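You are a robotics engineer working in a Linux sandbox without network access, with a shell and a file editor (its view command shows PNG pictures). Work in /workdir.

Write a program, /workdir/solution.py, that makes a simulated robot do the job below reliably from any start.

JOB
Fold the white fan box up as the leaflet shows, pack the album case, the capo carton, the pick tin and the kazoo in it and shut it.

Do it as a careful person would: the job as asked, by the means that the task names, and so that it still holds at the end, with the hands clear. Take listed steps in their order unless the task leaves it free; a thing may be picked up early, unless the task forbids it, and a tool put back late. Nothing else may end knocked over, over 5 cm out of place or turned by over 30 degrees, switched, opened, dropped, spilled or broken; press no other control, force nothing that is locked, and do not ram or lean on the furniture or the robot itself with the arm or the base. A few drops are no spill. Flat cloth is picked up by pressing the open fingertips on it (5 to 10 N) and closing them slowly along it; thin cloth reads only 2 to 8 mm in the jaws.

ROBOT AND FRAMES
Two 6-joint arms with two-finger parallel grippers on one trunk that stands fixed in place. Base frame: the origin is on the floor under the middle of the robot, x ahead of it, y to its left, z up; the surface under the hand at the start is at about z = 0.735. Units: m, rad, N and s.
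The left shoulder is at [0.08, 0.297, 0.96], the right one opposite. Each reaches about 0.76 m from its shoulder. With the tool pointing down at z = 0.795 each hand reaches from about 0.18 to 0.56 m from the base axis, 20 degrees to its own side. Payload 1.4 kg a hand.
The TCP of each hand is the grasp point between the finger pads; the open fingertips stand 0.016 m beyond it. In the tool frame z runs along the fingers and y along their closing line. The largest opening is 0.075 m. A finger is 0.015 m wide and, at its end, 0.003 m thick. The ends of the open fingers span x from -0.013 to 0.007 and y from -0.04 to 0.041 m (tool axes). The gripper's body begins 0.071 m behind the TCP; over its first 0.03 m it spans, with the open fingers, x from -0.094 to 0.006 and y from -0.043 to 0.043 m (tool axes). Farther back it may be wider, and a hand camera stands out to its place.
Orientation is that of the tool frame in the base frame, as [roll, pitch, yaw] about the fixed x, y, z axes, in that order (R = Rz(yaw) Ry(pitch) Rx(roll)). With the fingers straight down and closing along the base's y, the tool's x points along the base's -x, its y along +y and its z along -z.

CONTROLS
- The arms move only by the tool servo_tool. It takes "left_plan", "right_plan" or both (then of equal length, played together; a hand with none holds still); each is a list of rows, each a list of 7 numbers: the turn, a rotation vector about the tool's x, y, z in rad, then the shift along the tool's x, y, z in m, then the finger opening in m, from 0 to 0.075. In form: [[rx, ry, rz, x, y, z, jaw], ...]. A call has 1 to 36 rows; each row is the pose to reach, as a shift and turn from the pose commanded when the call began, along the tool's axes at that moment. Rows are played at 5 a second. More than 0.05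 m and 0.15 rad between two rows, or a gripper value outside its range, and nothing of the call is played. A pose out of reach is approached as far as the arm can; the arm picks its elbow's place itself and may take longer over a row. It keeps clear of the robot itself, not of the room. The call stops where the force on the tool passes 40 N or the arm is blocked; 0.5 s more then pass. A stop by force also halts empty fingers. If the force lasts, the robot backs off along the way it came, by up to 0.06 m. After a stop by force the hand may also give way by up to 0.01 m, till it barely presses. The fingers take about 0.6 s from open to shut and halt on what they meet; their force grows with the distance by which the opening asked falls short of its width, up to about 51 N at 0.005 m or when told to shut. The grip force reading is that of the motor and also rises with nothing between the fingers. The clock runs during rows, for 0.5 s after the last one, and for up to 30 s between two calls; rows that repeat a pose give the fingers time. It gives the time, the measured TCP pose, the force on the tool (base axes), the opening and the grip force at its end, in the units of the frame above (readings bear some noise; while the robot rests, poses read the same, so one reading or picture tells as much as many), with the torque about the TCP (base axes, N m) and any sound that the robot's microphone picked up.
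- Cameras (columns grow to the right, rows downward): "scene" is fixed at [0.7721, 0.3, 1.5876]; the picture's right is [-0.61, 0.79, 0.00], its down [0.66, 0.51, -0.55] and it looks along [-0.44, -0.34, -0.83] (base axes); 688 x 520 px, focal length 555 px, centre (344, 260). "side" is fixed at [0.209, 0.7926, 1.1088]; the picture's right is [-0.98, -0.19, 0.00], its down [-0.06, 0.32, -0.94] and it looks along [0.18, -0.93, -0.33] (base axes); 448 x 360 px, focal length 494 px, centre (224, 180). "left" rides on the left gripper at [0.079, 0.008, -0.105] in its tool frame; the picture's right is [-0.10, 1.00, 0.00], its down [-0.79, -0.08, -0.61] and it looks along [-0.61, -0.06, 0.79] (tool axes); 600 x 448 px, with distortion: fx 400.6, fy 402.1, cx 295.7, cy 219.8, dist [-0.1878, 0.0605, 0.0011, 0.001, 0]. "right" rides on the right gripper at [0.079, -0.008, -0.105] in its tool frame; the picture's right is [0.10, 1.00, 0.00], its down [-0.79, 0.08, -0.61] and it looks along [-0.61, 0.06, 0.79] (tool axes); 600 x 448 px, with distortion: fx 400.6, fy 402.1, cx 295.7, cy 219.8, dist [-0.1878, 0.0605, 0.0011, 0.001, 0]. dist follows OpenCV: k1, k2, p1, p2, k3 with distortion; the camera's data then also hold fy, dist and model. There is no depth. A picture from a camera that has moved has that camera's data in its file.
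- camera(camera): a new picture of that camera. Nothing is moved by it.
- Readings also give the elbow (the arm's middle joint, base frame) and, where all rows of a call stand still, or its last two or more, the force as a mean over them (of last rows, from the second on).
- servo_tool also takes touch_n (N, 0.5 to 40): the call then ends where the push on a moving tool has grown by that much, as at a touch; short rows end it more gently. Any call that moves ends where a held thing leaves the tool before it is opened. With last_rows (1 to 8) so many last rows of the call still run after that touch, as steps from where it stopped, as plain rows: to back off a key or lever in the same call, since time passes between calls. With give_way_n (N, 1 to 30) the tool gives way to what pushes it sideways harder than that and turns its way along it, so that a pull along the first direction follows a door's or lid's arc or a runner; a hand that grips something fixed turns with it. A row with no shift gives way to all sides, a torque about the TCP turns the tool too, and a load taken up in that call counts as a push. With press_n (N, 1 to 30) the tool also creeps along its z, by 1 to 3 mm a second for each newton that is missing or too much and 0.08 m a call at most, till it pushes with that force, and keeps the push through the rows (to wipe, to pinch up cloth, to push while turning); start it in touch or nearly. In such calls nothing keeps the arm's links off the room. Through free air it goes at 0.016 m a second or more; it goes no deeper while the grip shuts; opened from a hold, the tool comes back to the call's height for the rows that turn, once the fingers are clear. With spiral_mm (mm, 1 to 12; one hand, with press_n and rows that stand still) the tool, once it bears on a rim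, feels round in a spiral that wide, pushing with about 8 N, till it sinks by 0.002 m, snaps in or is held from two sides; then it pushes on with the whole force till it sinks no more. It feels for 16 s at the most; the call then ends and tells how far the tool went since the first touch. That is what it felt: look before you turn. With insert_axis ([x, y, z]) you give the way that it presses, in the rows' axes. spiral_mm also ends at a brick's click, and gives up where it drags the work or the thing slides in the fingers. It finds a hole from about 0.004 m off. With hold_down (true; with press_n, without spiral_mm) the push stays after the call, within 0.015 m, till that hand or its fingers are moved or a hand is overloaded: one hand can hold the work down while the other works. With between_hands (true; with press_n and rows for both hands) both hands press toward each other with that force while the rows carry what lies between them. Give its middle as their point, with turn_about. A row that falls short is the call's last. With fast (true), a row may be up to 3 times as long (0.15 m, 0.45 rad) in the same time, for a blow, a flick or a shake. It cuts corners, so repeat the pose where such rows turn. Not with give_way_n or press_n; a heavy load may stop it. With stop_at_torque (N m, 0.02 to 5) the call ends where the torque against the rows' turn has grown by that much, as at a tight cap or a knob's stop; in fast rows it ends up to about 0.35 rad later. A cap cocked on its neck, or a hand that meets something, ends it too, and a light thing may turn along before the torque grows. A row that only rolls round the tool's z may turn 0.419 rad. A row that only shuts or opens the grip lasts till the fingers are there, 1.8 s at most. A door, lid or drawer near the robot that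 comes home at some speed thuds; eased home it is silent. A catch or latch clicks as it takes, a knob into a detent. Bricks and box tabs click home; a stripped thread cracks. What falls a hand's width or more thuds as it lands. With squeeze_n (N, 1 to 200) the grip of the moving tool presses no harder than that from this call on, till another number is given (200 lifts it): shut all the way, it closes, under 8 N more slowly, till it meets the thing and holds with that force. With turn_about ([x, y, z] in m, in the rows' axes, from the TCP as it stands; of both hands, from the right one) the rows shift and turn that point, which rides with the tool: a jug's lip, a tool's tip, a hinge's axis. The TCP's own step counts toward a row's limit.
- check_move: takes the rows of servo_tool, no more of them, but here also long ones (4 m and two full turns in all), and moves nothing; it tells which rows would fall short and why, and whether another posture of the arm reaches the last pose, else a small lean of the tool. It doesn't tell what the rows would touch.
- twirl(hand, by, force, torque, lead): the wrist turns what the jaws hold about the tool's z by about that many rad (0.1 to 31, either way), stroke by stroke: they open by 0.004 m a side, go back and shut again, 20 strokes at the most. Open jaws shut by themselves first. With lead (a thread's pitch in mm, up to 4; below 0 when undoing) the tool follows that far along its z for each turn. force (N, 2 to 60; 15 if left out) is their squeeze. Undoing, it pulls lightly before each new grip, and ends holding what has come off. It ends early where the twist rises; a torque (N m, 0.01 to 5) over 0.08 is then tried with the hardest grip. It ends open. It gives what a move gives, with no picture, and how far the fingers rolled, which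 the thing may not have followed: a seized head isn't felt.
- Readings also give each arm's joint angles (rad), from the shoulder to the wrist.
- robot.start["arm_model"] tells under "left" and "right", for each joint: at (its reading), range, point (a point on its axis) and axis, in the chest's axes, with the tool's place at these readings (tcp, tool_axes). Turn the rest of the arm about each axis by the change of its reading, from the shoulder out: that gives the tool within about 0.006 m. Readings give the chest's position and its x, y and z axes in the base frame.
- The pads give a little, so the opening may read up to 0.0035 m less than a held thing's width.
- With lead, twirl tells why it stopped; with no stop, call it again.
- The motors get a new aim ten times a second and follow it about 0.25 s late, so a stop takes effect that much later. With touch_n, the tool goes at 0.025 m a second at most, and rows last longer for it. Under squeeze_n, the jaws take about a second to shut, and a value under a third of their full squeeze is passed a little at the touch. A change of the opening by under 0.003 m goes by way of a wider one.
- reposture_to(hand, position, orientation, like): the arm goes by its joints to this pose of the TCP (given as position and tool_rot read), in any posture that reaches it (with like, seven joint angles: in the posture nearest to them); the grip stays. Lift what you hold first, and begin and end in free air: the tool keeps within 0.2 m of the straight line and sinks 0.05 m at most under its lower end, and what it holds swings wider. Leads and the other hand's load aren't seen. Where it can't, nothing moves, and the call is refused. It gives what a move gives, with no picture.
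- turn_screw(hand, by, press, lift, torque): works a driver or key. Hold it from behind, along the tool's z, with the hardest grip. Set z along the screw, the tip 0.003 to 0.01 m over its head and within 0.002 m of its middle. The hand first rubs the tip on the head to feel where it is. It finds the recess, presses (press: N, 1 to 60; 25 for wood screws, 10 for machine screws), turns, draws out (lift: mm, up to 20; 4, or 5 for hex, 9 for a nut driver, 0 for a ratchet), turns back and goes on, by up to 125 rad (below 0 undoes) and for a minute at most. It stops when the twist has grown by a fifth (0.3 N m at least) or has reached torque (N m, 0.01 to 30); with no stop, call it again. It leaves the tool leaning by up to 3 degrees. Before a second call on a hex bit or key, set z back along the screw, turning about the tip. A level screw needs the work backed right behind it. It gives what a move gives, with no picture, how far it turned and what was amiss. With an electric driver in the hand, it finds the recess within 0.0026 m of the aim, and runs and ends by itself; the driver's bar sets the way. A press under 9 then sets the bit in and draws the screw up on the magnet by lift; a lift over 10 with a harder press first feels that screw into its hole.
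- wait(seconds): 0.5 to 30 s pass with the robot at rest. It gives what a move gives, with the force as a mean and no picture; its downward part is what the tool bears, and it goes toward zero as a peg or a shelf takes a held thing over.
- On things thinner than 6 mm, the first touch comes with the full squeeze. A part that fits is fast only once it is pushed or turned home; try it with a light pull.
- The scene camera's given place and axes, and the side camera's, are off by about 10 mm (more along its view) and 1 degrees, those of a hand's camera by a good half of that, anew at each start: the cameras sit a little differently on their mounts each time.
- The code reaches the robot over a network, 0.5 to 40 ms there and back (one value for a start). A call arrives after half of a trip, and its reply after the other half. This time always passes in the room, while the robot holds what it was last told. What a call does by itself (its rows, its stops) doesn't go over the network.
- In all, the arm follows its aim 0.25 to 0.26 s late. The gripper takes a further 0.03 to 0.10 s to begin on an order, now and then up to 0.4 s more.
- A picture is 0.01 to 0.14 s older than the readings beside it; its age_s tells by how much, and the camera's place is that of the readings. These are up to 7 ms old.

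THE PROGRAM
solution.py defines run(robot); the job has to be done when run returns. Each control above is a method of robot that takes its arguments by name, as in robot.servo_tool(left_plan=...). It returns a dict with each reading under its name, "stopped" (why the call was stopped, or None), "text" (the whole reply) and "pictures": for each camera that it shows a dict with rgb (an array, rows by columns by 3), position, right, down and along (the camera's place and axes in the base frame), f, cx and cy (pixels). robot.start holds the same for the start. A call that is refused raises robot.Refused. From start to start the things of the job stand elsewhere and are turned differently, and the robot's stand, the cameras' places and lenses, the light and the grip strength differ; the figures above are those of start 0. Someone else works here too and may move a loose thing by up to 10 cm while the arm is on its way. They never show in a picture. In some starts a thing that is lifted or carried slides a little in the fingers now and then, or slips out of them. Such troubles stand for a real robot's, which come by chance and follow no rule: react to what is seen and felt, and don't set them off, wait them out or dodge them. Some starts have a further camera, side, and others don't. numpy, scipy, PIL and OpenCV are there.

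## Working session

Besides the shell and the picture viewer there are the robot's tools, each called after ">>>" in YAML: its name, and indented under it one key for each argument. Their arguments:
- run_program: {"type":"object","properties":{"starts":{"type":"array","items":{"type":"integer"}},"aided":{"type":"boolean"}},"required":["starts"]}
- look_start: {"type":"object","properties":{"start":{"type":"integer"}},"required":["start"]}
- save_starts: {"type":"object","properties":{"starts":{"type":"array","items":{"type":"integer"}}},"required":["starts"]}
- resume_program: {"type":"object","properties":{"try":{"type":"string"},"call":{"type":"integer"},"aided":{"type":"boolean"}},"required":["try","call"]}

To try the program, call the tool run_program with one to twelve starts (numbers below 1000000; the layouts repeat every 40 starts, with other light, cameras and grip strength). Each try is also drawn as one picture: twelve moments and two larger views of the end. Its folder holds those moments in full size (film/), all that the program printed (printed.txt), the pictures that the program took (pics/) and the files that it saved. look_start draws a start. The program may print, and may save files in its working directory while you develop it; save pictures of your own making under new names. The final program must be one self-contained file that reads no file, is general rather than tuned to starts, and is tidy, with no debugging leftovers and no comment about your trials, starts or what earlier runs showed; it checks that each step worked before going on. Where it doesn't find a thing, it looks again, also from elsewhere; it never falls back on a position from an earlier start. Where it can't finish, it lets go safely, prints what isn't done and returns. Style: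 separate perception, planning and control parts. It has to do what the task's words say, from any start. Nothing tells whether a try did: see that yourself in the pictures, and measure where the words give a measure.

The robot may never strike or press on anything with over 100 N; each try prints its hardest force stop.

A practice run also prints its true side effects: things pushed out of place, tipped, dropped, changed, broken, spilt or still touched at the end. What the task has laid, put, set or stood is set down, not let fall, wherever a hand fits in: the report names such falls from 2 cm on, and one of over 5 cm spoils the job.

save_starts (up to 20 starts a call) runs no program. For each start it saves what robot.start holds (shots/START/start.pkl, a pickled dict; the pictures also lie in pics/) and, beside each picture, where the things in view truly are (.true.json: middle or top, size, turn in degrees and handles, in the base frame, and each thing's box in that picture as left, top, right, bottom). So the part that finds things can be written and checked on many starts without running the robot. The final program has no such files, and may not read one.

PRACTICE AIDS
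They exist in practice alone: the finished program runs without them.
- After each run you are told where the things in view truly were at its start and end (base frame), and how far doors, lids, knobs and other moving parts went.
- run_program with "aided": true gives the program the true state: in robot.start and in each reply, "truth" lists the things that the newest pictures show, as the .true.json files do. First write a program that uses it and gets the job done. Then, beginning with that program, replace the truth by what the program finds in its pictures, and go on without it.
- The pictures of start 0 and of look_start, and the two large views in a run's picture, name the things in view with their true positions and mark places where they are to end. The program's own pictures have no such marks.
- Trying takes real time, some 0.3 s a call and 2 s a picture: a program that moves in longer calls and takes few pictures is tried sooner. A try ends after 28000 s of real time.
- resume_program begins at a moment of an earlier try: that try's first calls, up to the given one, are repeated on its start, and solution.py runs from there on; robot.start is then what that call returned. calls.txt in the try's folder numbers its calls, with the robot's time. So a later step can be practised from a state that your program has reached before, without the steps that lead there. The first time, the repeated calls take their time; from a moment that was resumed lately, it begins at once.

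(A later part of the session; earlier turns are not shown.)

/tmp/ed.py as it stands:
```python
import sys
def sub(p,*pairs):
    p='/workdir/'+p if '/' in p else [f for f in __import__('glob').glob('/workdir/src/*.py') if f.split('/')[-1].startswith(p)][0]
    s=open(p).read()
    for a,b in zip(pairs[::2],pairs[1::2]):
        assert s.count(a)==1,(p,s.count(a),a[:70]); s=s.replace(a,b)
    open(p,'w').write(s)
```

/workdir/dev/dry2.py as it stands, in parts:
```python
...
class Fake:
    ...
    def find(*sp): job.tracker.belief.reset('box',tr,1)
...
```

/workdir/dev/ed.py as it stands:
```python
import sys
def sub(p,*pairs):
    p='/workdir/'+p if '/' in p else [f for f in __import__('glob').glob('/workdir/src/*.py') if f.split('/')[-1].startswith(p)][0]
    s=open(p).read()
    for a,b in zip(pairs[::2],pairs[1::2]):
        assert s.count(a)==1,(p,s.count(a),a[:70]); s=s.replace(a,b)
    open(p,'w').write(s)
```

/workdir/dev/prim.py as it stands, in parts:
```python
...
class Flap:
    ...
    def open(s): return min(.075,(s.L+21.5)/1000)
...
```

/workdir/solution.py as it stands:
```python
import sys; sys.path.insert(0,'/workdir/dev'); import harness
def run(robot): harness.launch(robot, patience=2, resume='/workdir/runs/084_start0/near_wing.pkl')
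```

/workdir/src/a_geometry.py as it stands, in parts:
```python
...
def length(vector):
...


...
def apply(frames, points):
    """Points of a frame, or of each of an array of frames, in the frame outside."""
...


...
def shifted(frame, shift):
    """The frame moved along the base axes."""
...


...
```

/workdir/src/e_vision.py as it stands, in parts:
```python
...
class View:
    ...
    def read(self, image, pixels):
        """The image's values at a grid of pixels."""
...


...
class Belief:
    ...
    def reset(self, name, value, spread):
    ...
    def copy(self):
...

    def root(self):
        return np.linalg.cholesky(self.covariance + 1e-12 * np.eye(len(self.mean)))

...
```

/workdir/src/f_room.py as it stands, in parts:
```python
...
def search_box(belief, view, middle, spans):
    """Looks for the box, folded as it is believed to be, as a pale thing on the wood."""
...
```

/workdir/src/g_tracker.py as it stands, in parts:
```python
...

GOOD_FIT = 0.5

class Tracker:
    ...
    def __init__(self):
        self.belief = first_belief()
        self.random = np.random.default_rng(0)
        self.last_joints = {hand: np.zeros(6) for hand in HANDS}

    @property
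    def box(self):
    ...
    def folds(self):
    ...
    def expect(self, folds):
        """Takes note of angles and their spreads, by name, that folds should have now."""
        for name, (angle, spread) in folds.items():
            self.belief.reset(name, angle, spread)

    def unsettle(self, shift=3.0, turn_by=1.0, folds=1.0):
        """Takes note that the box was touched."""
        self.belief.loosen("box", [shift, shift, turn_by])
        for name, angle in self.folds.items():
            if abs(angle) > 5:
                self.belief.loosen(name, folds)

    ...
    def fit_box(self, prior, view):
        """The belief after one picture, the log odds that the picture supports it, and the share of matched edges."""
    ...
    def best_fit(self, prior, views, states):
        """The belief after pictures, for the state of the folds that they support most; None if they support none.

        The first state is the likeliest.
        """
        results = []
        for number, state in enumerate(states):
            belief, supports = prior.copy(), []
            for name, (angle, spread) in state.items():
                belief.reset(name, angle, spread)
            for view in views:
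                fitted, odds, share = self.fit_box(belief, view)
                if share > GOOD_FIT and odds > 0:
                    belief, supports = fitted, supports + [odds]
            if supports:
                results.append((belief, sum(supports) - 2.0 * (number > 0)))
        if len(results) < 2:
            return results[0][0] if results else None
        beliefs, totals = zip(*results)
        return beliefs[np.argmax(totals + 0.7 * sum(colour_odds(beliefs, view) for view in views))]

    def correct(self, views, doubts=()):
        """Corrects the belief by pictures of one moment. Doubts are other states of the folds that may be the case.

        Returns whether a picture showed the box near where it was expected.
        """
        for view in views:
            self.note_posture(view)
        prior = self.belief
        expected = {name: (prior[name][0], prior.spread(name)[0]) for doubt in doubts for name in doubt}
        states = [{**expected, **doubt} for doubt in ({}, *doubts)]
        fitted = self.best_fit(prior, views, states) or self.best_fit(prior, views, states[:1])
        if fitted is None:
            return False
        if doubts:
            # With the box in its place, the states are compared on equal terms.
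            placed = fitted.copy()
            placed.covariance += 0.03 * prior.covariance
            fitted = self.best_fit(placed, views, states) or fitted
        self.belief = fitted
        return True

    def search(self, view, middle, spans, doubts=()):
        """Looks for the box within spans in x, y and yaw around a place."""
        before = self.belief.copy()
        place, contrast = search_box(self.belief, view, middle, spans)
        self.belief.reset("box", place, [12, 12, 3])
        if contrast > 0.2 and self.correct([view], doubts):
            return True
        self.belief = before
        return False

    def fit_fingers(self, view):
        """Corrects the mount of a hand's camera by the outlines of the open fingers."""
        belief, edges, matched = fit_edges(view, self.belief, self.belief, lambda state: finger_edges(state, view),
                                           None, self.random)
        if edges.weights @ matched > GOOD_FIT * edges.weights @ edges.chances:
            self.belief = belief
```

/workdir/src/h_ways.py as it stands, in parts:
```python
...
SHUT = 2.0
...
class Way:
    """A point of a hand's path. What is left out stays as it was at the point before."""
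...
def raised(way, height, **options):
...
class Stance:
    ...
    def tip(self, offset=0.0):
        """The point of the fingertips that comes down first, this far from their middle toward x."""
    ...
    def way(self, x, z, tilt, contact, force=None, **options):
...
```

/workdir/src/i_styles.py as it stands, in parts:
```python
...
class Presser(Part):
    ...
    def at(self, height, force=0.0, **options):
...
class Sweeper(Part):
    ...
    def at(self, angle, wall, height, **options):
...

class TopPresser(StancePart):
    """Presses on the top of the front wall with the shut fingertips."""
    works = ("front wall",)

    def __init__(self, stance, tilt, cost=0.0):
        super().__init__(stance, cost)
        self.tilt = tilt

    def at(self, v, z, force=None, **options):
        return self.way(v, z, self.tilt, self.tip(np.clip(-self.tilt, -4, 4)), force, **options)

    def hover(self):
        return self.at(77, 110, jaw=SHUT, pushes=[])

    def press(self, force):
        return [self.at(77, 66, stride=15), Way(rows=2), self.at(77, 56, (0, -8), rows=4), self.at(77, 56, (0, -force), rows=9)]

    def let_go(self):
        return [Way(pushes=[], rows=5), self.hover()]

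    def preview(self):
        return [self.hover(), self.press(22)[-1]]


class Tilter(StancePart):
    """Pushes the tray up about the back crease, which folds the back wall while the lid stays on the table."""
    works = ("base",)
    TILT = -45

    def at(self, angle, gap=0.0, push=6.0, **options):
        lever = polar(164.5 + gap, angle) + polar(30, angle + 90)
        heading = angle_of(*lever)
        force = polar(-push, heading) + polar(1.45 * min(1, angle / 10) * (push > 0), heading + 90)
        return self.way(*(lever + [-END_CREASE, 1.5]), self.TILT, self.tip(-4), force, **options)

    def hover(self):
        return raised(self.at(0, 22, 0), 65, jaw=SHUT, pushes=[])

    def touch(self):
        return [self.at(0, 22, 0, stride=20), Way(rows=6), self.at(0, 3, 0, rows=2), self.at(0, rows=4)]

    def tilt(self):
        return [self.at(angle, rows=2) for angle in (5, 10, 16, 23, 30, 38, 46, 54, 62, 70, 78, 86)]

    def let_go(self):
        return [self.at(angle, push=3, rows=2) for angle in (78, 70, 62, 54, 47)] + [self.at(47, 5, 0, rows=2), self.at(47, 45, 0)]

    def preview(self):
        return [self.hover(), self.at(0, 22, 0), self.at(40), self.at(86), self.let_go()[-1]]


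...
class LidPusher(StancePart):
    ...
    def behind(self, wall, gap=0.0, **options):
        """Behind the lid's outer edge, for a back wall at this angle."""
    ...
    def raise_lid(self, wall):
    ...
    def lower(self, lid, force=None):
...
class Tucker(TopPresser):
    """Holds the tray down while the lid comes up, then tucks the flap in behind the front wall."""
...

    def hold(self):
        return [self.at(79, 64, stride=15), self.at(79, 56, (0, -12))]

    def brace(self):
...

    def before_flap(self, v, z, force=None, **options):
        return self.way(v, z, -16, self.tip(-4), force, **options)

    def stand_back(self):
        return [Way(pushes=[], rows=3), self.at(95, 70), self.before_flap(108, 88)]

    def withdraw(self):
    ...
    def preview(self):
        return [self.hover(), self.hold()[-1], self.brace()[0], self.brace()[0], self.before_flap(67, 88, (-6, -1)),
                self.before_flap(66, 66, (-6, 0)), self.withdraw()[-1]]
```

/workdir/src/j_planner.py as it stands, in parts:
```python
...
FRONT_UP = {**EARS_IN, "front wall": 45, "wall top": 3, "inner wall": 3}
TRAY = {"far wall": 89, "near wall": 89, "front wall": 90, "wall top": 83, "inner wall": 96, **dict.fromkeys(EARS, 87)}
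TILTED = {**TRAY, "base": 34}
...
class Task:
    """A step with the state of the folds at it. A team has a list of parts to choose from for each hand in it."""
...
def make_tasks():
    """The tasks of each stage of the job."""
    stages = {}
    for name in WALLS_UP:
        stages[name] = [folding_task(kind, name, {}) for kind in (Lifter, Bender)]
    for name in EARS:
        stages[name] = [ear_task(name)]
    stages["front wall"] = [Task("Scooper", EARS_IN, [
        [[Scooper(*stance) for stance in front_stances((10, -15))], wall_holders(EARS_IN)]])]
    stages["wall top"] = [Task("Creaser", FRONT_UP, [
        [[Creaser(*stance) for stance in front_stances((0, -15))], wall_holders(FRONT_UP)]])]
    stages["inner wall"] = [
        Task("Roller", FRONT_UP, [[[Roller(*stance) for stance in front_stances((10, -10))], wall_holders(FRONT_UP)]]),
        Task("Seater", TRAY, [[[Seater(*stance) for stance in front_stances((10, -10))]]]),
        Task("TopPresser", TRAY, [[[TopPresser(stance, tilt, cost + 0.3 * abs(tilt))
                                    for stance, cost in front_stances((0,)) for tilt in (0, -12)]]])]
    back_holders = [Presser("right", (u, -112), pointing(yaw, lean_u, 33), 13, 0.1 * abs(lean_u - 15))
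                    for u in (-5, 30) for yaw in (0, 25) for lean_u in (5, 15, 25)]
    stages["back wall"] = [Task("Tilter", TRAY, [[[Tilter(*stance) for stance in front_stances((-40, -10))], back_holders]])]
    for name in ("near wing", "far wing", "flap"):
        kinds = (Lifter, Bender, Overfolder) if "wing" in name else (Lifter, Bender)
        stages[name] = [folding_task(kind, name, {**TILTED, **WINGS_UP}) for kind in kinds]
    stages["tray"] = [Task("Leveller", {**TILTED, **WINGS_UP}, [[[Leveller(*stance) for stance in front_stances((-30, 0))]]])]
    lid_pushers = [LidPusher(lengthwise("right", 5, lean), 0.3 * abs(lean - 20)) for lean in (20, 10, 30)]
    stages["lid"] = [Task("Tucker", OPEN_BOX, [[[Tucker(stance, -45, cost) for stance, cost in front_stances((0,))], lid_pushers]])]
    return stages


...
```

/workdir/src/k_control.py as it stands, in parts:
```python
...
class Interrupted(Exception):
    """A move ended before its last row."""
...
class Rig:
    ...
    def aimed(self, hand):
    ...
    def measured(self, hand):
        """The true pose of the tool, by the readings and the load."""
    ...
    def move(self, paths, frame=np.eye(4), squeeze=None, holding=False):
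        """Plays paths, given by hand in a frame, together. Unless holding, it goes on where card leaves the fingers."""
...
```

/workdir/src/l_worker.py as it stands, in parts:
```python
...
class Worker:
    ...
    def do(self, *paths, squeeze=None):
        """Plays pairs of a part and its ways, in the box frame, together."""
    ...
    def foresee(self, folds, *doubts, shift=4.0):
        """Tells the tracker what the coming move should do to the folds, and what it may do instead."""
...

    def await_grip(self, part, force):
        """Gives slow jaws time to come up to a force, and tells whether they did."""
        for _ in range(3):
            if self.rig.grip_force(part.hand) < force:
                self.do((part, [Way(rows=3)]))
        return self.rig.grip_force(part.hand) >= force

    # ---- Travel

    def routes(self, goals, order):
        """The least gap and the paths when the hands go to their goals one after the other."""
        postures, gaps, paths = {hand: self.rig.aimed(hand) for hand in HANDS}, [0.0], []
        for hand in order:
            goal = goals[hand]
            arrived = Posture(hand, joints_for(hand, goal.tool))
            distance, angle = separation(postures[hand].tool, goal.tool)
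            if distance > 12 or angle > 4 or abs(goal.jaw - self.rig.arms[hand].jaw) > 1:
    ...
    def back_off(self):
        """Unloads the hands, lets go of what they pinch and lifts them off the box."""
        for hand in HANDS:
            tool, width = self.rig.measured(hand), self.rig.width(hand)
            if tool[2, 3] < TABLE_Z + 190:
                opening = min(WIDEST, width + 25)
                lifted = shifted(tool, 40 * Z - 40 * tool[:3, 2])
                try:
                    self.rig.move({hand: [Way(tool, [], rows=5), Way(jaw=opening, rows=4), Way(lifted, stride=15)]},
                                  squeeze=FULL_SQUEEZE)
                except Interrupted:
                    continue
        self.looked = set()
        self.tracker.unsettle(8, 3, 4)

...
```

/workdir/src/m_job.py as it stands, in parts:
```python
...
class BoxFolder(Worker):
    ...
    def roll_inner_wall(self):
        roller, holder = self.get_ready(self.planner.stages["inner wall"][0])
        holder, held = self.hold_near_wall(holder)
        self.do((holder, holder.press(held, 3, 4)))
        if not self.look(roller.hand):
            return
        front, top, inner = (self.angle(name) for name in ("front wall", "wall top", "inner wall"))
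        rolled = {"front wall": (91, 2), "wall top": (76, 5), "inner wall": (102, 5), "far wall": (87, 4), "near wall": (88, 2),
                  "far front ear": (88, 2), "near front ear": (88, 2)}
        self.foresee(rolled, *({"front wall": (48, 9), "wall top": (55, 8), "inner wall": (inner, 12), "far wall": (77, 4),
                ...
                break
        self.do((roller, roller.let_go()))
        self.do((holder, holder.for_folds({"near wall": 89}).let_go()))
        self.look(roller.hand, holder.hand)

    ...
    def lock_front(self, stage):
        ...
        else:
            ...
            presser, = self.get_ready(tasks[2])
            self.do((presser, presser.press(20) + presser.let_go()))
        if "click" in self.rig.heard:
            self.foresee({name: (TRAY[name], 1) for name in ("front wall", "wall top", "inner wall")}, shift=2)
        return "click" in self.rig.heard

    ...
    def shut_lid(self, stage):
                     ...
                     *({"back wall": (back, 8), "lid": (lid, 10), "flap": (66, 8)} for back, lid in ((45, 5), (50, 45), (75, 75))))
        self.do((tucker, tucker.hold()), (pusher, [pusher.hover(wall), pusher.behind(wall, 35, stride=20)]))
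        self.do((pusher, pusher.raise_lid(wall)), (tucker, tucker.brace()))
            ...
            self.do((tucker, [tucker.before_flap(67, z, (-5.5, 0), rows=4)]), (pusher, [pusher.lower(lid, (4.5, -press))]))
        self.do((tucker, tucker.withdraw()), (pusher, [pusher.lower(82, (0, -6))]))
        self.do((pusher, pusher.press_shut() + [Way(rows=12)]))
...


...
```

```bash
cd /workdir; PYTHONPATH=dev python - <<'E'
from ed import sub
s=open('src/i_styles.py').read()
a=s.index('class TopPresser'); b=s.index('class Tilter')
s=s[:a]+'''class TopPresser(StancePart):
    """Hooks the slanted fingers over the front wall and presses it down."""
    works = ("front wall",)

    def hook(self, v, z, opening, force=None, **options):
        return self.way(v, z, -45, self.tip(opening / 2), force, jaw=opening, **options)

    def hover(self):
        return self.hook(140, 73, 44, (0, 0))

    def astride(self, **options):
        return self.hook(89, 22, 44, (0, 0), **options)

    def press(self, force, pull=2.0):
        return [self.hook(84, 30, 24, (-pull, -force), rows=7, gliding=True), Way(rows=2)]

    def take(self, force):
        return [self.astride(stride=15), Way(rows=2)] + self.press(force)

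    def let_go(self):
        return [self.astride(rows=6, gliding=True), self.hover()]

    def preview(self):
        return [self.hover(), self.astride(), self.press(20)[0]]


'''+s[b:]
a=s.index('    def hold(self):\n        return [self.at(79'); b=s.index('    def before_flap')
s=s[:a]+s[b:]
open('src/i_styles.py','w').write(s)
sub('i_','''        return [Way(pushes=[], rows=3), self.at(95, 70), self.before_flap(108, 88)]''','''        return [self.astride(rows=4, gliding=True), self.hook(112, 45, 44), self.before_flap(112, 88, jaw=SHUT, gliding=True)]''',
'''        return [self.hover(), self.hold()[-1], self.brace()[0], self.brace()[0], self.before_flap(67, 88, (-6, -1)),
''','''        return [self.hover(), self.astride(), *self.press(10)[:1] * 2, self.before_flap(67, 88, (-6, -1), jaw=SHUT),
''')
sub('j_','''        Task("TopPresser", TRAY, [[[TopPresser(stance, tilt, cost + 0.3 * abs(tilt))
                                    for stance, cost in front_stances((0,)) for tilt in (0, -12)]]])]''','''        Task("TopPresser", TRAY, [[[TopPresser(*stance) for stance in front_stances((0,))]]])]''',
'[Tucker(stance, -45, cost) for stance, cost in front_stances((0,))]','[Tucker(*stance) for stance in front_stances((0,))]',
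'''TRAY = {"far wall": 89, "near wall": 89, "front wall": 90, "wall top": 83, "inner wall": 96, **dict.fromkeys(EARS, 87)}''',
'''LOCKED = {"far wall": 89, "near wall": 89, "front wall": 89.5, "wall top": 82, "inner wall": 97.5,
          "far front ear": 89.6, "near front ear": 89.6}
TRAY = {**EARS_IN, **LOCKED}''')
sub('g_','''        self.last_joints = {hand: np.zeros(6) for hand in HANDS}
''','''        self.last_joints = {hand: np.zeros(6) for hand in HANDS}
        self.locked = ()
''','''            if abs(angle) > 5:''','''            if abs(angle) > 5 and name not in self.locked:''','''    def unsettle(''','''    def lock(self, folds):
        """Takes note of folds that can't change any more."""
        self.expect({name: (angle, 0.3) for name, angle in folds.items()})
        self.locked = tuple(folds)

    def unsettle(''',''' or self.best_fit(prior, views, states[:1])''','')
s=open('src/g_tracker.py').read()
a=s.index('    def search(self'); b=s.index('    def fit_fingers')
s=s[:a]+'''    def search(self, view, middle, spans, doubts=()):
        """Looks for the box within spans in x, y and yaw around a place, with its folds as expected or as doubted."""
        finds = []
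        for state in ({}, *doubts):
            prior = self.belief.assuming(state)
            place, contrast = search_box(prior, view, middle, spans)
            prior.reset("box", place, [12, 12, 3])
            fitted, odds, share = self.fit_box(prior, view)
            if contrast > 0.2 and share > SURE_FIT and odds > 6:
                finds.append((odds, fitted["box"]))
        if finds:
            self.belief.reset("box", max(finds, key=lambda find: find[0])[1], [8, 8, 2])
        return bool(finds) and self.correct([view], doubts)

'''+s[b:]
open('src/g_tracker.py','w').write(s)
sub('g_','GOOD_FIT = 0.5','GOOD_FIT, SURE_FIT = 0.5, 0.62','''            belief, supports = prior.copy(), []
            for name, (angle, spread) in state.items():
                belief.reset(name, angle, spread)
''','''            belief, supports = prior.assuming(state), []
''','''        for name, (angle, spread) in folds.items():
            self.belief.reset(name, angle, spread)
''','''        self.belief = self.belief.assuming(folds)
''')
sub('e_','''    def root(self):''','''    def assuming(self, parts):
        """A copy with other values and spreads for some parts, given by name."""
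        twin = self.copy()
        for name, (value, spread) in parts.items():
            twin.reset(name, value, spread)
        return twin

    def root(self):''')
sub('l_','''    # ---- Travel
''','''    def check_holds(self, *parts, tolerance=22):
        """Makes sure that hands which press on the box haven't slipped off it."""
        for part in parts:
            tools = self.rig.measured(part.hand), self.rig.aimed(part.hand).tool
            if length(apply(tools[0], TIP_Z * Z) - apply(tools[1], TIP_Z * Z)) > tolerance:
                raise Interrupted(f"the {part.hand} hand has slipped")

    # ---- Travel
''')
s=open('src/m_job.py').read()
a=s.index('        self.do((tucker, tucker.hold())'); b=s.index('        self.do((tucker, tucker.withdraw())')
s=s[:a]+'''        self.do((tucker, tucker.take(10)), (pusher, [pusher.hover(wall), pusher.behind(wall, 35, stride=20)]))
        self.check_holds(tucker)
        self.do((pusher, pusher.raise_lid(wall)), (tucker, tucker.press(10, 4)))
        self.check_holds(tucker, pusher)
        self.do((tucker, tucker.stand_back()))
        self.do((pusher, [pusher.lower(55)]))
        stages = [(v, 88, (-push, -0.2 * push), 55, (0.8 * push, -3.5 - 0.3 * push)) for v, push in ((84, 2), (76, 5), (68, 5.5))]
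        stages += [(67, z, (-5.5, 0), lid, (4.5, -press)) for lid, z, press in ((61, 80, 7), (67, 72, 8), (73, 68, 10), (79, 68, 12))]
        for v, z, on_flap, lid, on_lid in stages:
            self.do((tucker, [tucker.before_flap(v, z, on_flap, rows=4)]), (pusher, [pusher.lower(lid, on_lid)]))
            self.check_holds(tucker, pusher)
'''+s[b:]
open('src/m_job.py','w').write(s)
sub('m_','presser.press(20) + presser.let_go()','presser.take(20) + presser.let_go()','''            self.foresee({name: (TRAY[name], 1) for name in ("front wall", "wall top", "inner wall")}, shift=2)
''','''            self.tracker.lock(LOCKED)
            self.doubts = ()
''','''        self.do((roller, roller.let_go()))
        self.do((holder, holder.for_folds''','''        self.do((roller, roller.let_go()))
        self.do((holder, holder.for_folds''')
E
sed -i "s#084_start0/near_wing#085_start0/lid#" solution.py; grep -n "locked" dev/harness.py
```

```text
(no output)
```

>>> resume_program:
  try: "085_start0"
  call: 310
  aided: true

```text
start 0: the program ran to its end; ended at 952 s after 41 calls; force stops 0; side effects: none; picture: runs/086_start0/film.png
truly, at the start (base frame, m): white fan box middle [0.335, -0.064, 0.736], turned -172.0 degrees; album case middle [0.357, 0.255, 0.754], turned -84.0 degrees; white fan box inside top [0.335, -0.066, 0.738], turned -172.0 degrees; capo carton middle [0.432, 0.265, 0.755], turned -81.0 degrees; pick tin middle [0.279, 0.245, 0.753], turned -87.0 degrees; kazoo middle [0.501, 0.274, 0.756], turned -86.0 degrees; white fan box right side middle [0.218, -0.081, 0.736], turned to 0.0 degrees (shut 90.0, open 0.0); white fan box front wall middle [0.32, 0.043, 0.736], turned to -0.0 degrees (shut 90.0, open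 0.0); white fan box right front ear middle [0.203, 0.026, 0.736], turned to -0.0 degrees (shut 90.0, open 0.0); white fan box wall top middle [0.316, 0.073, 0.736], turned to -0.0 degrees (shut 90.0, open 0.0); white fan box inner wall middle [0.312, 0.102, 0.736], turned to 0.0 degrees (shut 90.0, open 0.0); white fan box right back ear middle [0.233, -0.187, 0.736], turned to 0.0 degrees (shut 90.0, open 0.0); white fan box back wall middle [0.35, -0.171, 0.736], turned to -0.0 degrees (shut 90.0, open 0.0); white fan box left side middle [0.452, -0.048, 0.736], turned to 0.0 degrees (shut 90.0, open 0.0); white fan box left front ear middle [0.437, 0.059, 0.736], turned to -0.0 degrees (shut 90.0, open 0.0); goods board middle [0.39, 0.259, 0.739], turned -82.0 degrees
truly, at the end (base frame, m): white fan box middle [0.38, 0.065, 0.736], turned -170.0 degrees; album case middle [0.357, 0.255, 0.754], turned -84.0 degrees; white fan box inside top [0.38, 0.063, 0.738], turned -170.0 degrees; capo carton middle [0.432, 0.265, 0.755], turned -81.0 degrees; pick tin middle [0.279, 0.245, 0.753], turned -87.0 degrees; kazoo middle [0.501, 0.274, 0.756], turned -86.0 degrees; goods board middle [0.39, 0.259, 0.739], turned -82.0 degrees; white fan box wall top middle [0.366, 0.142, 0.79], turned to 82.9 degrees (shut 90.0, open 0.0); white fan box front wall middle [0.365, 0.146, 0.763], turned to 89.5 degrees (shut 90.0, open 0.0); white fan box inner wall middle [0.367, 0.139, 0.764], turned to 96.3 degrees (shut 90.0, open 0.0); white fan box lid flap middle [0.367, 0.134, 0.765], turned to 86.6 degrees (shut 90.0, open 0.0); white fan box lid middle [0.381, 0.058, 0.788], turned to 93.1 degrees (shut 90.0, open 0.0); white fan box right side middle [0.29, 0.049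, 0.763], turned to 89.7 degrees (shut 90.0, open 0.0); white fan box right lid wing middle [0.294, 0.046, 0.768], turned to 88.1 degrees (shut 90.0, open 0.0); white fan box left lid wing middle [0.466, 0.076, 0.768], turned to 91.7 degrees (shut 90.0, open 0.0); white fan box left side middle [0.47, 0.081, 0.763], turned to 89.7 degrees (shut 90.0, open 0.0)
truly, parts that move: white fan box right side turns from 90 (shut) to 0 (open) degrees: 0 at the start, 0 to 89.7 on the way, 89.7 at the end; white fan box front wall turns from 90 (shut) to 0 (open) degrees: -0 at the start, -0 to 89.5 on the way, 89.5 at the end; white fan box right front ear turns from 90 (shut) to 0 (open) degrees: -0 at the start, -0 to 89.6 on the way, 89.6 at the end; white fan box wall top turns from 90 (shut) to 0 (open) degrees: -0 at the start, -0 to 82.9 on the way, 82.9 at the end; white fan box inner wall turns from 90 (shut) to 0 (open) degrees: 0 at the start, 0 to 97.7 on the way, 96.3 at the end; white fan box right back ear turns from 90 (shut) to 0 (open) degrees: 0 at the start, 0 to 90.1 on the way, 89.5 at the end; white fan box back wall turns from 90 (shut) to 0 (open) degrees: -0 at the start, -0 to 90.5 on the way, 87.7 at the end; white fan box left side turns from 90 (shut) to 0 (open) degrees: 0 at the start, 0 to 89.7 on the way, 89.7 at the end
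```

```bash
cd /workdir; R=$(ls runs | tail -1); cat runs/$R/trace.txt; python dev/lc.py $R 311 332
```

```text
lid @310 t858
 [314] l+r box [400 -97   9] e[-3.   1.7  1.1] FW=90/90 WT=85/82 IW=97/98 BW=31/30 F=65/67 FS=90/89 ffe=86/90 fbe=81/83 fw=92/92 NS=88/89 nfe=85/90 nbe=80/83 nw=84/88
   Tucker-l(f-1 l18) LidPusher-r(f-1 l20)
  interrupted: the left hand has slipped
 [321] sc+l+r LOST box [400 -97   9] e[ 24.3 -60.8   1.1] T=0/28 BW=89/24 L=92/-0 F=87/66 fbe=81/88 nbe=80/86 nw=90/88
 [324] sc+l+r LOST box [400 -97   9] e[ 24.3 -60.8   1.1] 
 [329] sc box [376  52  10] e[-4.1  1.4  1.5] BW=42/38 L=1/-0 F=56/66 nbe=81/85
 [333] l+r box [375  53  10] e[-4.5  1.8  1.2] F=58/66
   Tucker-l(f-1 l10) LidPusher-r(f-1 l10)
 [349] sc+r box [377  53  11] e[ -2.7 -12.2   0.8] BW=89/88 L=92/93 F=87/87 nbe=80/90
end @ 351
311 shut_lid:231 t862  L tip[-24.  81. 117.] aim[-25.  79. 117.] F[ 1. -0. -0.] w1.9 g0 R tip[  11. -288.  139.] aim[  11. -288.  139.] F[-2.  2.  0.] w2.2 g0 | [403. -99.   8.] e [-3.  2.  1.] FS=89 NS=89 ffe=90 fbe=83 nfe=90 nbe=83 fw=92 nw=88 F=67 FW=90 WT=82 IW=98 BW=30 
312 shut_lid:231 t864  L tip[  5. 128.  88.] aim[  6. 126.  90.] F[-0. -0.  1.] w44.6 g0 | [403. -99.   8.] e [-3.  2.  1.]  
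315 shut_lid:235 t868  L tip[ 3. 77. 37.] aim[ 6. 77. 40.] F[ 2. -2.  4.] w24.8 g3 R tip[   8. -284.   77.] aim[  11. -284.   79.] F[-1. -1.  1.] w2.2 g0 | [402. -97.   8.] e [-2. -0.  1.]  
316 shut_lid:237 t876  L tip[-15.  95.  15.] aim[ 6. 77. 40.] F[1. 1. 4.] w24.6 g4 R tip[  5. -41.  97.] aim[ 11. -37. 105.] F[ 0. -2.  3.] w2.2 g0 | [402. -69.  14.] e [ -2. -28.  -5.] fbe=90 nbe=90 BW=73 T=16 
317 insist:279 t879  L tip[-26. 122.  82.] aim[-24. 118.  87.] F[ 1. -1. -0.] w49.7 g0 R tip[  6. -44.  95.] aim[ 11. -37. 105.] F[ 1. -1.  1.] w2.2 g0 | [374. -35.  12.] e [ 26. -62.  -3.] fbe=88 nbe=88 BW=41 L=2 T=26 
318 insist:279 t883  R tip[ -7. -67. 163.] aim[ -7. -67. 166.] F[-1.  1. -1.] w27.3 g0 | [376. -37.   8.] e [ 24. -61.   1.] BW=24 L=-0 T=28 
325 insist:280 t890  L tip[-39. 148. 152.] aim[-37. 147. 152.] F[-0. -1. -1.] w74.8 g0 R tip[ -7. -68. 162.] aim[ -7. -68. 164.] F[ 0.  0. -1.] w27.3 g0 | [381.  48.   9.] e [  19. -145.    0.] BW=52 L=2 T=0 
326 insist:280 t894  R tip[-19. -92. 233.] aim[-20. -91. 233.] F[-0.  0. -1.] w52.1 g0 | [380.  51.   9.] e [  20. -148.    0.] nbe=85 BW=38 
327 insist:280 t897  L tip[-52. 502. 250.] aim[-51. 502. 249.] F[-0. -0. -0.] w74.8 g0 | [380.  51.   9.] e [  20. -148.    0.] fbe=85 
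328 insist:280 t899  L tip[-52. 503. 250.] aim[-51. 502. 249.] F[ 1. -1. -1.] w74.8 g0 R tip[-175. -270.  252.] aim[-175. -268.  249.] F[-1.  1. -1.] w52.1 g0 | [380.  51.   9.] e [  20. -148.    0.]  
330 shut_lid:231 t908  L tip[-43. 352. 251.] aim[-43. 351. 249.] F[ 0. -1. -0.] w74.8 g0 R tip[  11. -288.  134.] aim[  11. -287.  138.] F[-3.  1.  0.] w2.7 g0 | [380.  51.   9.] e [-4.  1.  2.]  
331 shut_lid:231 t912  L tip[  3. 126.  87.] aim[  6. 125.  89.] F[1. 0. 1.] w43.7 g0 R tip[  11. -288.  133.] aim[  11. -287.  138.] F[-2.  1. -0.] w2.7 g0 | [380.  51.   9.] e [-4.  1.  2.]  
```

```bash
cd /workdir; PYTHONPATH=dev python - <<'E'
from ed import sub
s=open('src/i_styles.py').read()
a=s.index('class TopPresser'); b=s.index('class Tilter')
s=s[:a]+'''class TopPresser(StancePart):
    """Presses on the top of the front wall. The slanted fingertips take its outer edge between them."""
    works = ("front wall",)
    OPENING = 11

    def on_edge(self, v, z, force=None, **options):
        return self.way(v, z, -45, self.tip(-self.OPENING / 2), force, **options)

    def hover(self):
        return self.on_edge(90, 115, (0, 0), jaw=self.OPENING)

    def press(self, force, pull=1.0):
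        return [self.on_edge(75.5, 55, (-pull, -force), rows=int(force / 2.5)), Way(rows=2)]

    def take(self, force):
        return [self.on_edge(76, 70, stride=15), Way(rows=2), self.on_edge(76, 55, (0, -2), rows=3)] + self.press(force)

    def let_go(self):
        return [self.on_edge(76, 55, (0, 0), rows=5), self.hover()]

    def preview(self):
        return [self.hover(), self.press(20)[0]]


'''+s[b:]
open('src/i_styles.py','w').write(s)
sub('i_','''[self.astride(rows=4, gliding=True), self.hook(112, 45, 44), self.before_flap(112, 88, jaw=SHUT, gliding=True)]''','''[self.on_edge(76, 55, (0, 0), rows=3), self.on_edge(92, 72), self.before_flap(108, 88, jaw=SHUT)]''',
'self.astride(), *self.press(10)[:1] * 2,','*self.press(12, 3)[:1] * 3,')
sub('m_','tucker.take(10)','tucker.take(12)','tucker.press(10, 4)','tucker.press(12, 3.5)')
sub('l_','''                lifted = shifted(tool, 40 * Z - 40 * tool[:3, 2])
                try:
                    self.rig.move({hand: [Way(tool, [], rows=5), Way(jaw=opening, rows=4), Way(lifted, stride=15)]},
                                  squeeze=FULL_SQUEEZE)
''','''                drawn = Way(shifted(tool, -50 * tool[:3, 2]), stride=15)
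                try:
                    self.rig.move({hand: [Way(tool, [], rows=5), Way(jaw=opening, rows=4), drawn, raised(drawn, 40)]},
                                  squeeze=FULL_SQUEEZE)
''')
E
```

```text
(no output)
```

>>> resume_program:
  try: "085_start0"
  call: 310
  aided: true

```text
start 0: the program ran to its end; ended at 905 s after 22 calls; force stops 0; side effects: none; picture: runs/087_start0/film.png
truly, at the start (base frame, m): white fan box middle [0.335, -0.064, 0.736], turned -172.0 degrees; album case middle [0.357, 0.255, 0.754], turned -84.0 degrees; white fan box inside top [0.335, -0.066, 0.738], turned -172.0 degrees; capo carton middle [0.432, 0.265, 0.755], turned -81.0 degrees; pick tin middle [0.279, 0.245, 0.753], turned -87.0 degrees; kazoo middle [0.501, 0.274, 0.756], turned -86.0 degrees; white fan box right side middle [0.218, -0.081, 0.736], turned to 0.0 degrees (shut 90.0, open 0.0); white fan box front wall middle [0.32, 0.043, 0.736], turned to -0.0 degrees (shut 90.0, open 0.0); white fan box right front ear middle [0.203, 0.026, 0.736], turned to -0.0 degrees (shut 90.0, open 0.0); white fan box wall top middle [0.316, 0.073, 0.736], turned to -0.0 degrees (shut 90.0, open 0.0); white fan box inner wall middle [0.312, 0.102, 0.736], turned to 0.0 degrees (shut 90.0, open 0.0); white fan box right back ear middle [0.233, -0.187, 0.736], turned to 0.0 degrees (shut 90.0, open 0.0); white fan box back wall middle [0.35, -0.171, 0.736], turned to -0.0 degrees (shut 90.0, open 0.0); white fan box left side middle [0.452, -0.048, 0.736], turned to 0.0 degrees (shut 90.0, open 0.0); white fan box left front ear middle [0.437, 0.059, 0.736], turned to -0.0 degrees (shut 90.0, open 0.0); goods board middle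 [0.39, 0.259, 0.739], turned -82.0 degrees
truly, at the end (base frame, m): white fan box middle [0.403, -0.093, 0.736], turned -172.0 degrees; album case middle [0.357, 0.255, 0.754], turned -84.0 degrees; white fan box inside top [0.403, -0.095, 0.738], turned -172.0 degrees; capo carton middle [0.432, 0.265, 0.755], turned -81.0 degrees; pick tin middle [0.279, 0.245, 0.753], turned -87.0 degrees; kazoo middle [0.501, 0.274, 0.756], turned -86.0 degrees; goods board middle [0.39, 0.259, 0.739], turned -82.0 degrees; white fan box right back ear middle [0.352, -0.18, 0.763], turned to 89.5 degrees (shut 90.0, open 0.0); white fan box back wall middle [0.415, -0.175, 0.763], turned to 87.6 degrees (shut 90.0, open 0.0); white fan box right lid wing middle [0.316, -0.109, 0.77], turned to 88.1 degrees (shut 90.0, open 0.0); white fan box right side middle [0.312, -0.106, 0.763], turned to 89.5 degrees (shut 90.0, open 0.0); white fan box lid middle [0.404, -0.1, 0.79], turned to 92.0 degrees (shut 90.0, open 0.0); white fan box left back ear middle [0.476, -0.161, 0.763], turned to 89.5 degrees (shut 90.0, open 0.0); white fan box left lid wing middle [0.488, -0.084, 0.77], turned to 92.2 degrees (shut 90.0, open 0.0); white fan box wall top middle [0.391, -0.015, 0.79], turned to 82.4 degrees (shut 90.0, open 0.0); white fan box lid flap middle [0.392, -0.023, 0.769], turned to 87.7 degrees (shut 90.0, open 0.0)
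truly, parts that move: white fan box right side turns from 90 (shut) to 0 (open) degrees: 0 at the start, 0 to 89.5 on the way, 89.5 at the end; white fan box front wall turns from 90 (shut) to 0 (open) degrees: -0 at the start, -0 to 90.5 on the way, 89.5 at the end; white fan box right front ear turns from 90 (shut) to 0 (open) degrees: -0 at the start, -0 to -0 on the way, -0 at the end; white fan box wall top turns from 90 (shut) to 0 (open) degrees: -0 at the start, -0 to 82.4 on the way, 82.4 at the end; white fan box inner wall turns from 90 (shut) to 0 (open) degrees: 0 at the start, 0 to 97.5 on the way, 96.8 at the end; white fan box right back ear turns from 90 (shut) to 0 (open) degrees: 0 at the start, 0 to 90.1 on the way, 89.5 at the end; white fan box back wall turns from 90 (shut) to 0 (open) degrees: -0 at the start, -0 to 90.5 on the way, 87.6 at the end; white fan box left side turns from 90 (shut) to 0 (open) degrees: 0 at the start, 0 to 89.5 on the way, 89.5 at the end
```

```bash
cd /workdir; R=$(ls runs | tail -1); cat runs/$R/trace.txt; python dev/lc.py $R 315 332; cat shots/0/pics/000_scene.true.json | head -c 2500; ls shots/0 shots/0/pics
```

```text
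lid @310 t858
 [314] l+r box [400 -97   9] e[-2.9  1.5  1.1] FW=90/90 WT=84/82 IW=97/98 BW=31/30 F=65/67 FS=90/89 ffe=86/90 fbe=81/83 fw=92/92 NS=88/89 nfe=85/90 nbe=80/83 nw=85/88
   Tucker-l(f-1 l10) LidPusher-r(f-1 l20)
 [330] sc+r box [401 -92   9] e[-2.5  1.4  1.5] BW=88/88 L=92/92 F=87/88 fbe=83/90 nbe=80/90 nw=90/88
end @ 332
315 shut_lid:235 t868  L tip[-0. 85. 45.] aim[ 6. 80. 52.] F[-1.  3. 13.] w11.3 g4 R tip[   9. -284.   77.] aim[  11. -284.   79.] F[-0.  0.  1.] w2.2 g0 | [ 403. -100.    8.] e [-3.  2.  1.]  
316 shut_lid:237 t875  R tip[  6. -36. 101.] aim[ 11. -37. 105.] F[ 2. -2.  3.] w2.4 g1 | [ 403. -101.    8.] e [-3.  4.  1.] fbe=90 BW=90 L=47 
317 shut_lid:239 t878  L tip[  4. 113.  86.] aim[  6. 112.  88.] F[-2.  2. -0.] w1.6 g0 R tip[  6. -37. 100.] aim[ 11. -37. 105.] F[-0.  0.  3.] w2.4 g1 | [ 403. -101.    8.] e [-3.  4.  1.]  
318 shut_lid:240 t879  R tip[  6. -30.  90.] aim[ 11. -29.  96.] F[ 1. -1.  2.] w2.2 g0 | [ 403. -101.    8.] e [-3.  4.  1.] nbe=90 L=58 
319 shut_lid:244 t880  L tip[ 6. 84. 87.] aim[ 6. 88. 88.] F[-2.  3. -1.] w1.6 g0 R tip[  5. -30.  88.] aim[ 11. -29.  96.] F[ 0. -1.  3.] w2.2 g0 | [ 403. -101.    8.] e [-3.  4.  1.] F=71 L=60 
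320 shut_lid:244 t882  L tip[ 5. 74. 82.] aim[ 6. 80. 88.] F[-2.  4. -1.] w1.4 g0 R tip[  4. -28.  88.] aim[ 11. -29.  96.] F[-2. -5.  7.] w2.2 g0 | [ 403. -100.    8.] e [-3.  2.  1.] F=87 
321 shut_lid:244 t883  L tip[ 4. 68. 80.] aim[ 6. 72. 88.] F[-3.  6. -3.] w1.4 g0 R tip[  4. -28.  89.] aim[ 11. -29.  96.] F[-1. -5.  7.] w2.2 g0 | [402. -99.   8.] e [-2.  2.  1.] F=98 L=58 
322 shut_lid:244 t884  L tip[ 4. 64. 76.] aim[ 6. 71. 80.] F[-0.  4. -2.] w1.4 g0 R tip[  4. -27.  88.] aim[ 11. -25.  89.] F[-1. -5. 10.] w1.9 g0 | [402. -99.   8.] e [-2.  2.  1.] F=104 
323 shut_lid:244 t886  L tip[ 5. 63. 71.] aim[ 6. 71. 72.] F[ 1.  4. -2.] w1.1 g0 R tip[  5. -21.  80.] aim[ 11. -22.  83.] F[-0. -5. 11.] w1.9 g0 | [403. -96.   8.] e [-3. -2.  1.] F=114 L=68 
324 shut_lid:244 t887  L tip[ 3. 68. 63.] aim[ 6. 71. 68.] F[-1.  5. -2.] w1.1 g0 R tip[  4. -20.  72.] aim[ 11. -19.  76.] F[-0. -5. 12.] w1.9 g0 | [403. -96.   8.] e [-3. -2.  1.] F=108 L=76 
325 shut_lid:244 t888  L tip[ 3. 70. 61.] aim[ 6. 71. 68.] F[-0.  5. -5.] w1.1 g0 R tip[  4. -19.  69.] aim[ 11. -17.  69.] F[-0. -7. 14.] w1.6 g0 | [403. -96.   8.] e [-3. -2.  1.] F=106 L=78 
326 shut_lid:246 t891  L tip[  6. 196. 130.] aim[  6. 194. 130.] F[ 2. -2. -0.] w1.6 g0 R tip[  4. -18.  57.] aim[ 11. -17.  65.] F[-1. -1.  7.] w1.9 g0 | [401. -97.   8.] e [-1. -0.  1.] F=89 L=92 
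327 shut_lid:247 t895  R tip[  4. -19.  54.] aim[ 11. -16.  56.] F[-1. -3. 18.] w1.4 g0 | [401. -97.   8.] e [-1. -0.  1.]  
328 shut_lid:248 t897  R tip[ 10. -13. 164.] aim[ 11. -16. 166.] F[-0.  0. -1.] w2.2 g0 | [403. -93.   8.] e [-3. -4.  1.] BW=88 
331 work:290 t902  L tip[-49. 496. 250.] aim[-49. 497. 249.] F[ 1. -0. -1.] w1.6 g0 R tip[ 10. -21. 164.] aim[ 10. -23. 165.] F[ 0.  1. -0.] w2.2 g0 | [403. -93.   8.] e [-2.  1.  2.]  
332 work:290 t905  R tip[-178. -272.  249.] aim[-178. -273.  249.] F[-1.  1. -1.] w2.2 g0 | [403. -93.   8.] e [-2.  1.  2.]  
{"time_s": 0.0, "things": [{"name": "white fan box", "centre": [0.335, -0.064, 0.736], "size": [0.183, 0.163, 0.003], "yaw": -172.0, "tilt": 0, "foot_top_z": [0.735, 0.738], "box": [270, 213, 397, 323]}, {"name": "album case", "centre": [0.357, 0.255, 0.754], "size": [0.08, 0.044, 0.02], "yaw": -84.0, "tilt": 0, "foot_top_z": [0.744, 0.764], "box": [455, 342, 514, 392]}, {"name": "white fan box inside", "top": [0.335, -0.066, 0.738], "size": [0.156, 0.126], "yaw": -172.0}, {"name": "capo carton", "centre": [0.432, 0.265, 0.755], "size": [0.095, 0.04, 0.022], "yaw": -81.0, "tilt": 0, "foot_top_z": [0.744, 0.766], "box": [432, 380, 501, 434]}, {"name": "pick tin", "centre": [0.279, 0.245, 0.753], "size": [0.062, 0.046, 0.018], "yaw": -87.0, "tilt": 0, "foot_top_z": [0.744, 0.762], "box": [479, 309, 524, 349]}, {"name": "kazoo", "centre": [0.501, 0.274, 0.756], "size": [0.114, 0.024, 0.024], "yaw": -86.0, "tilt": 0, "foot_top_z": [0.744, 0.768], "box": [410, 420, 485, 474]}, {"name": "white fan box right side", "centre": [0.218, -0.081, 0.736], "moves": "turns", "axis": [-0.14, 0.99, 0.0], "pivot": [0.245, -0.077, 0.736], "now": 0.0, "shut_open": [90.0, 0.0], "box": [324, 196, 408, 245]}, {"name": "white fan box front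 wall", "centre": [0.32, 0.043, 0.736], "moves": "turns", "axis": [0.99, 0.14, 0.0], "pivot": [0.324, 0.017, 0.736], "now": -0.0, "shut_open": [90.0, 0.0], "box": [350, 246, 423, 337]}, {"name": "white fan box right front ear", "centre": [0.203, 0.026, 0.736], "handles": [[0.205, 0.049, 0.736]], "moves": "turns", "axis": [0.99, 0.14, 0.0], "pivot": [0.207, -0.003, 0.736], "now": -0.0, "shut_open": [90.0, 0.0], "box": [396, 226, 433, 257]}, {"name": "white fan box wall top", "centre": [0.316, 0.073, 0.736], "moves": "turns", "axis": [0.99, 0.14, 0.0], "pivot": [0.317, 0.069, 0.736], "now": -0.0, "shut_open": [90.0, 0.0], "box": [378, 258, 425, 336]}, {"name": "white fan box inner wall", "centre": [0.312, 0.102, 0.736], "handles": [[0.31, 0.12, 0.736]], "moves": "turns", "axis": [0.99, 0.14, 0.0], "pivot": [0.316, 0.076, 0.736], "now": 0.0, "shut_open": [90.0, 0.0], "box": [381, 260, 450, 348]}, {"name": "white fan box right back ear", "centre": [0.233, -0.187, 0.736], "handles": [[0.24, -0.209, 0.736]], "moves": "turns", "axis": [-0.99, -0.14, 0.0], "pivot": [0.228, -0.158, 0.736], "now": 0.0, "shut_open": [90.0, 0.0], "box": [298, 189, 336, 213]}, {"name": "white fan box back wall", "centre": [0.35, -0.171, 0.736], "moves": "turns", "axis": [-0.9shots/0:
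pics
start.pkl

shots/0/pics:
000_left.json
000_left.png
000_left.true.json
000_right.json
000_right.png
000_right.true.json
000_scene.json
000_scene.png
000_scene.true.json
000_side.json
000_side.png
000_side.true.json
```

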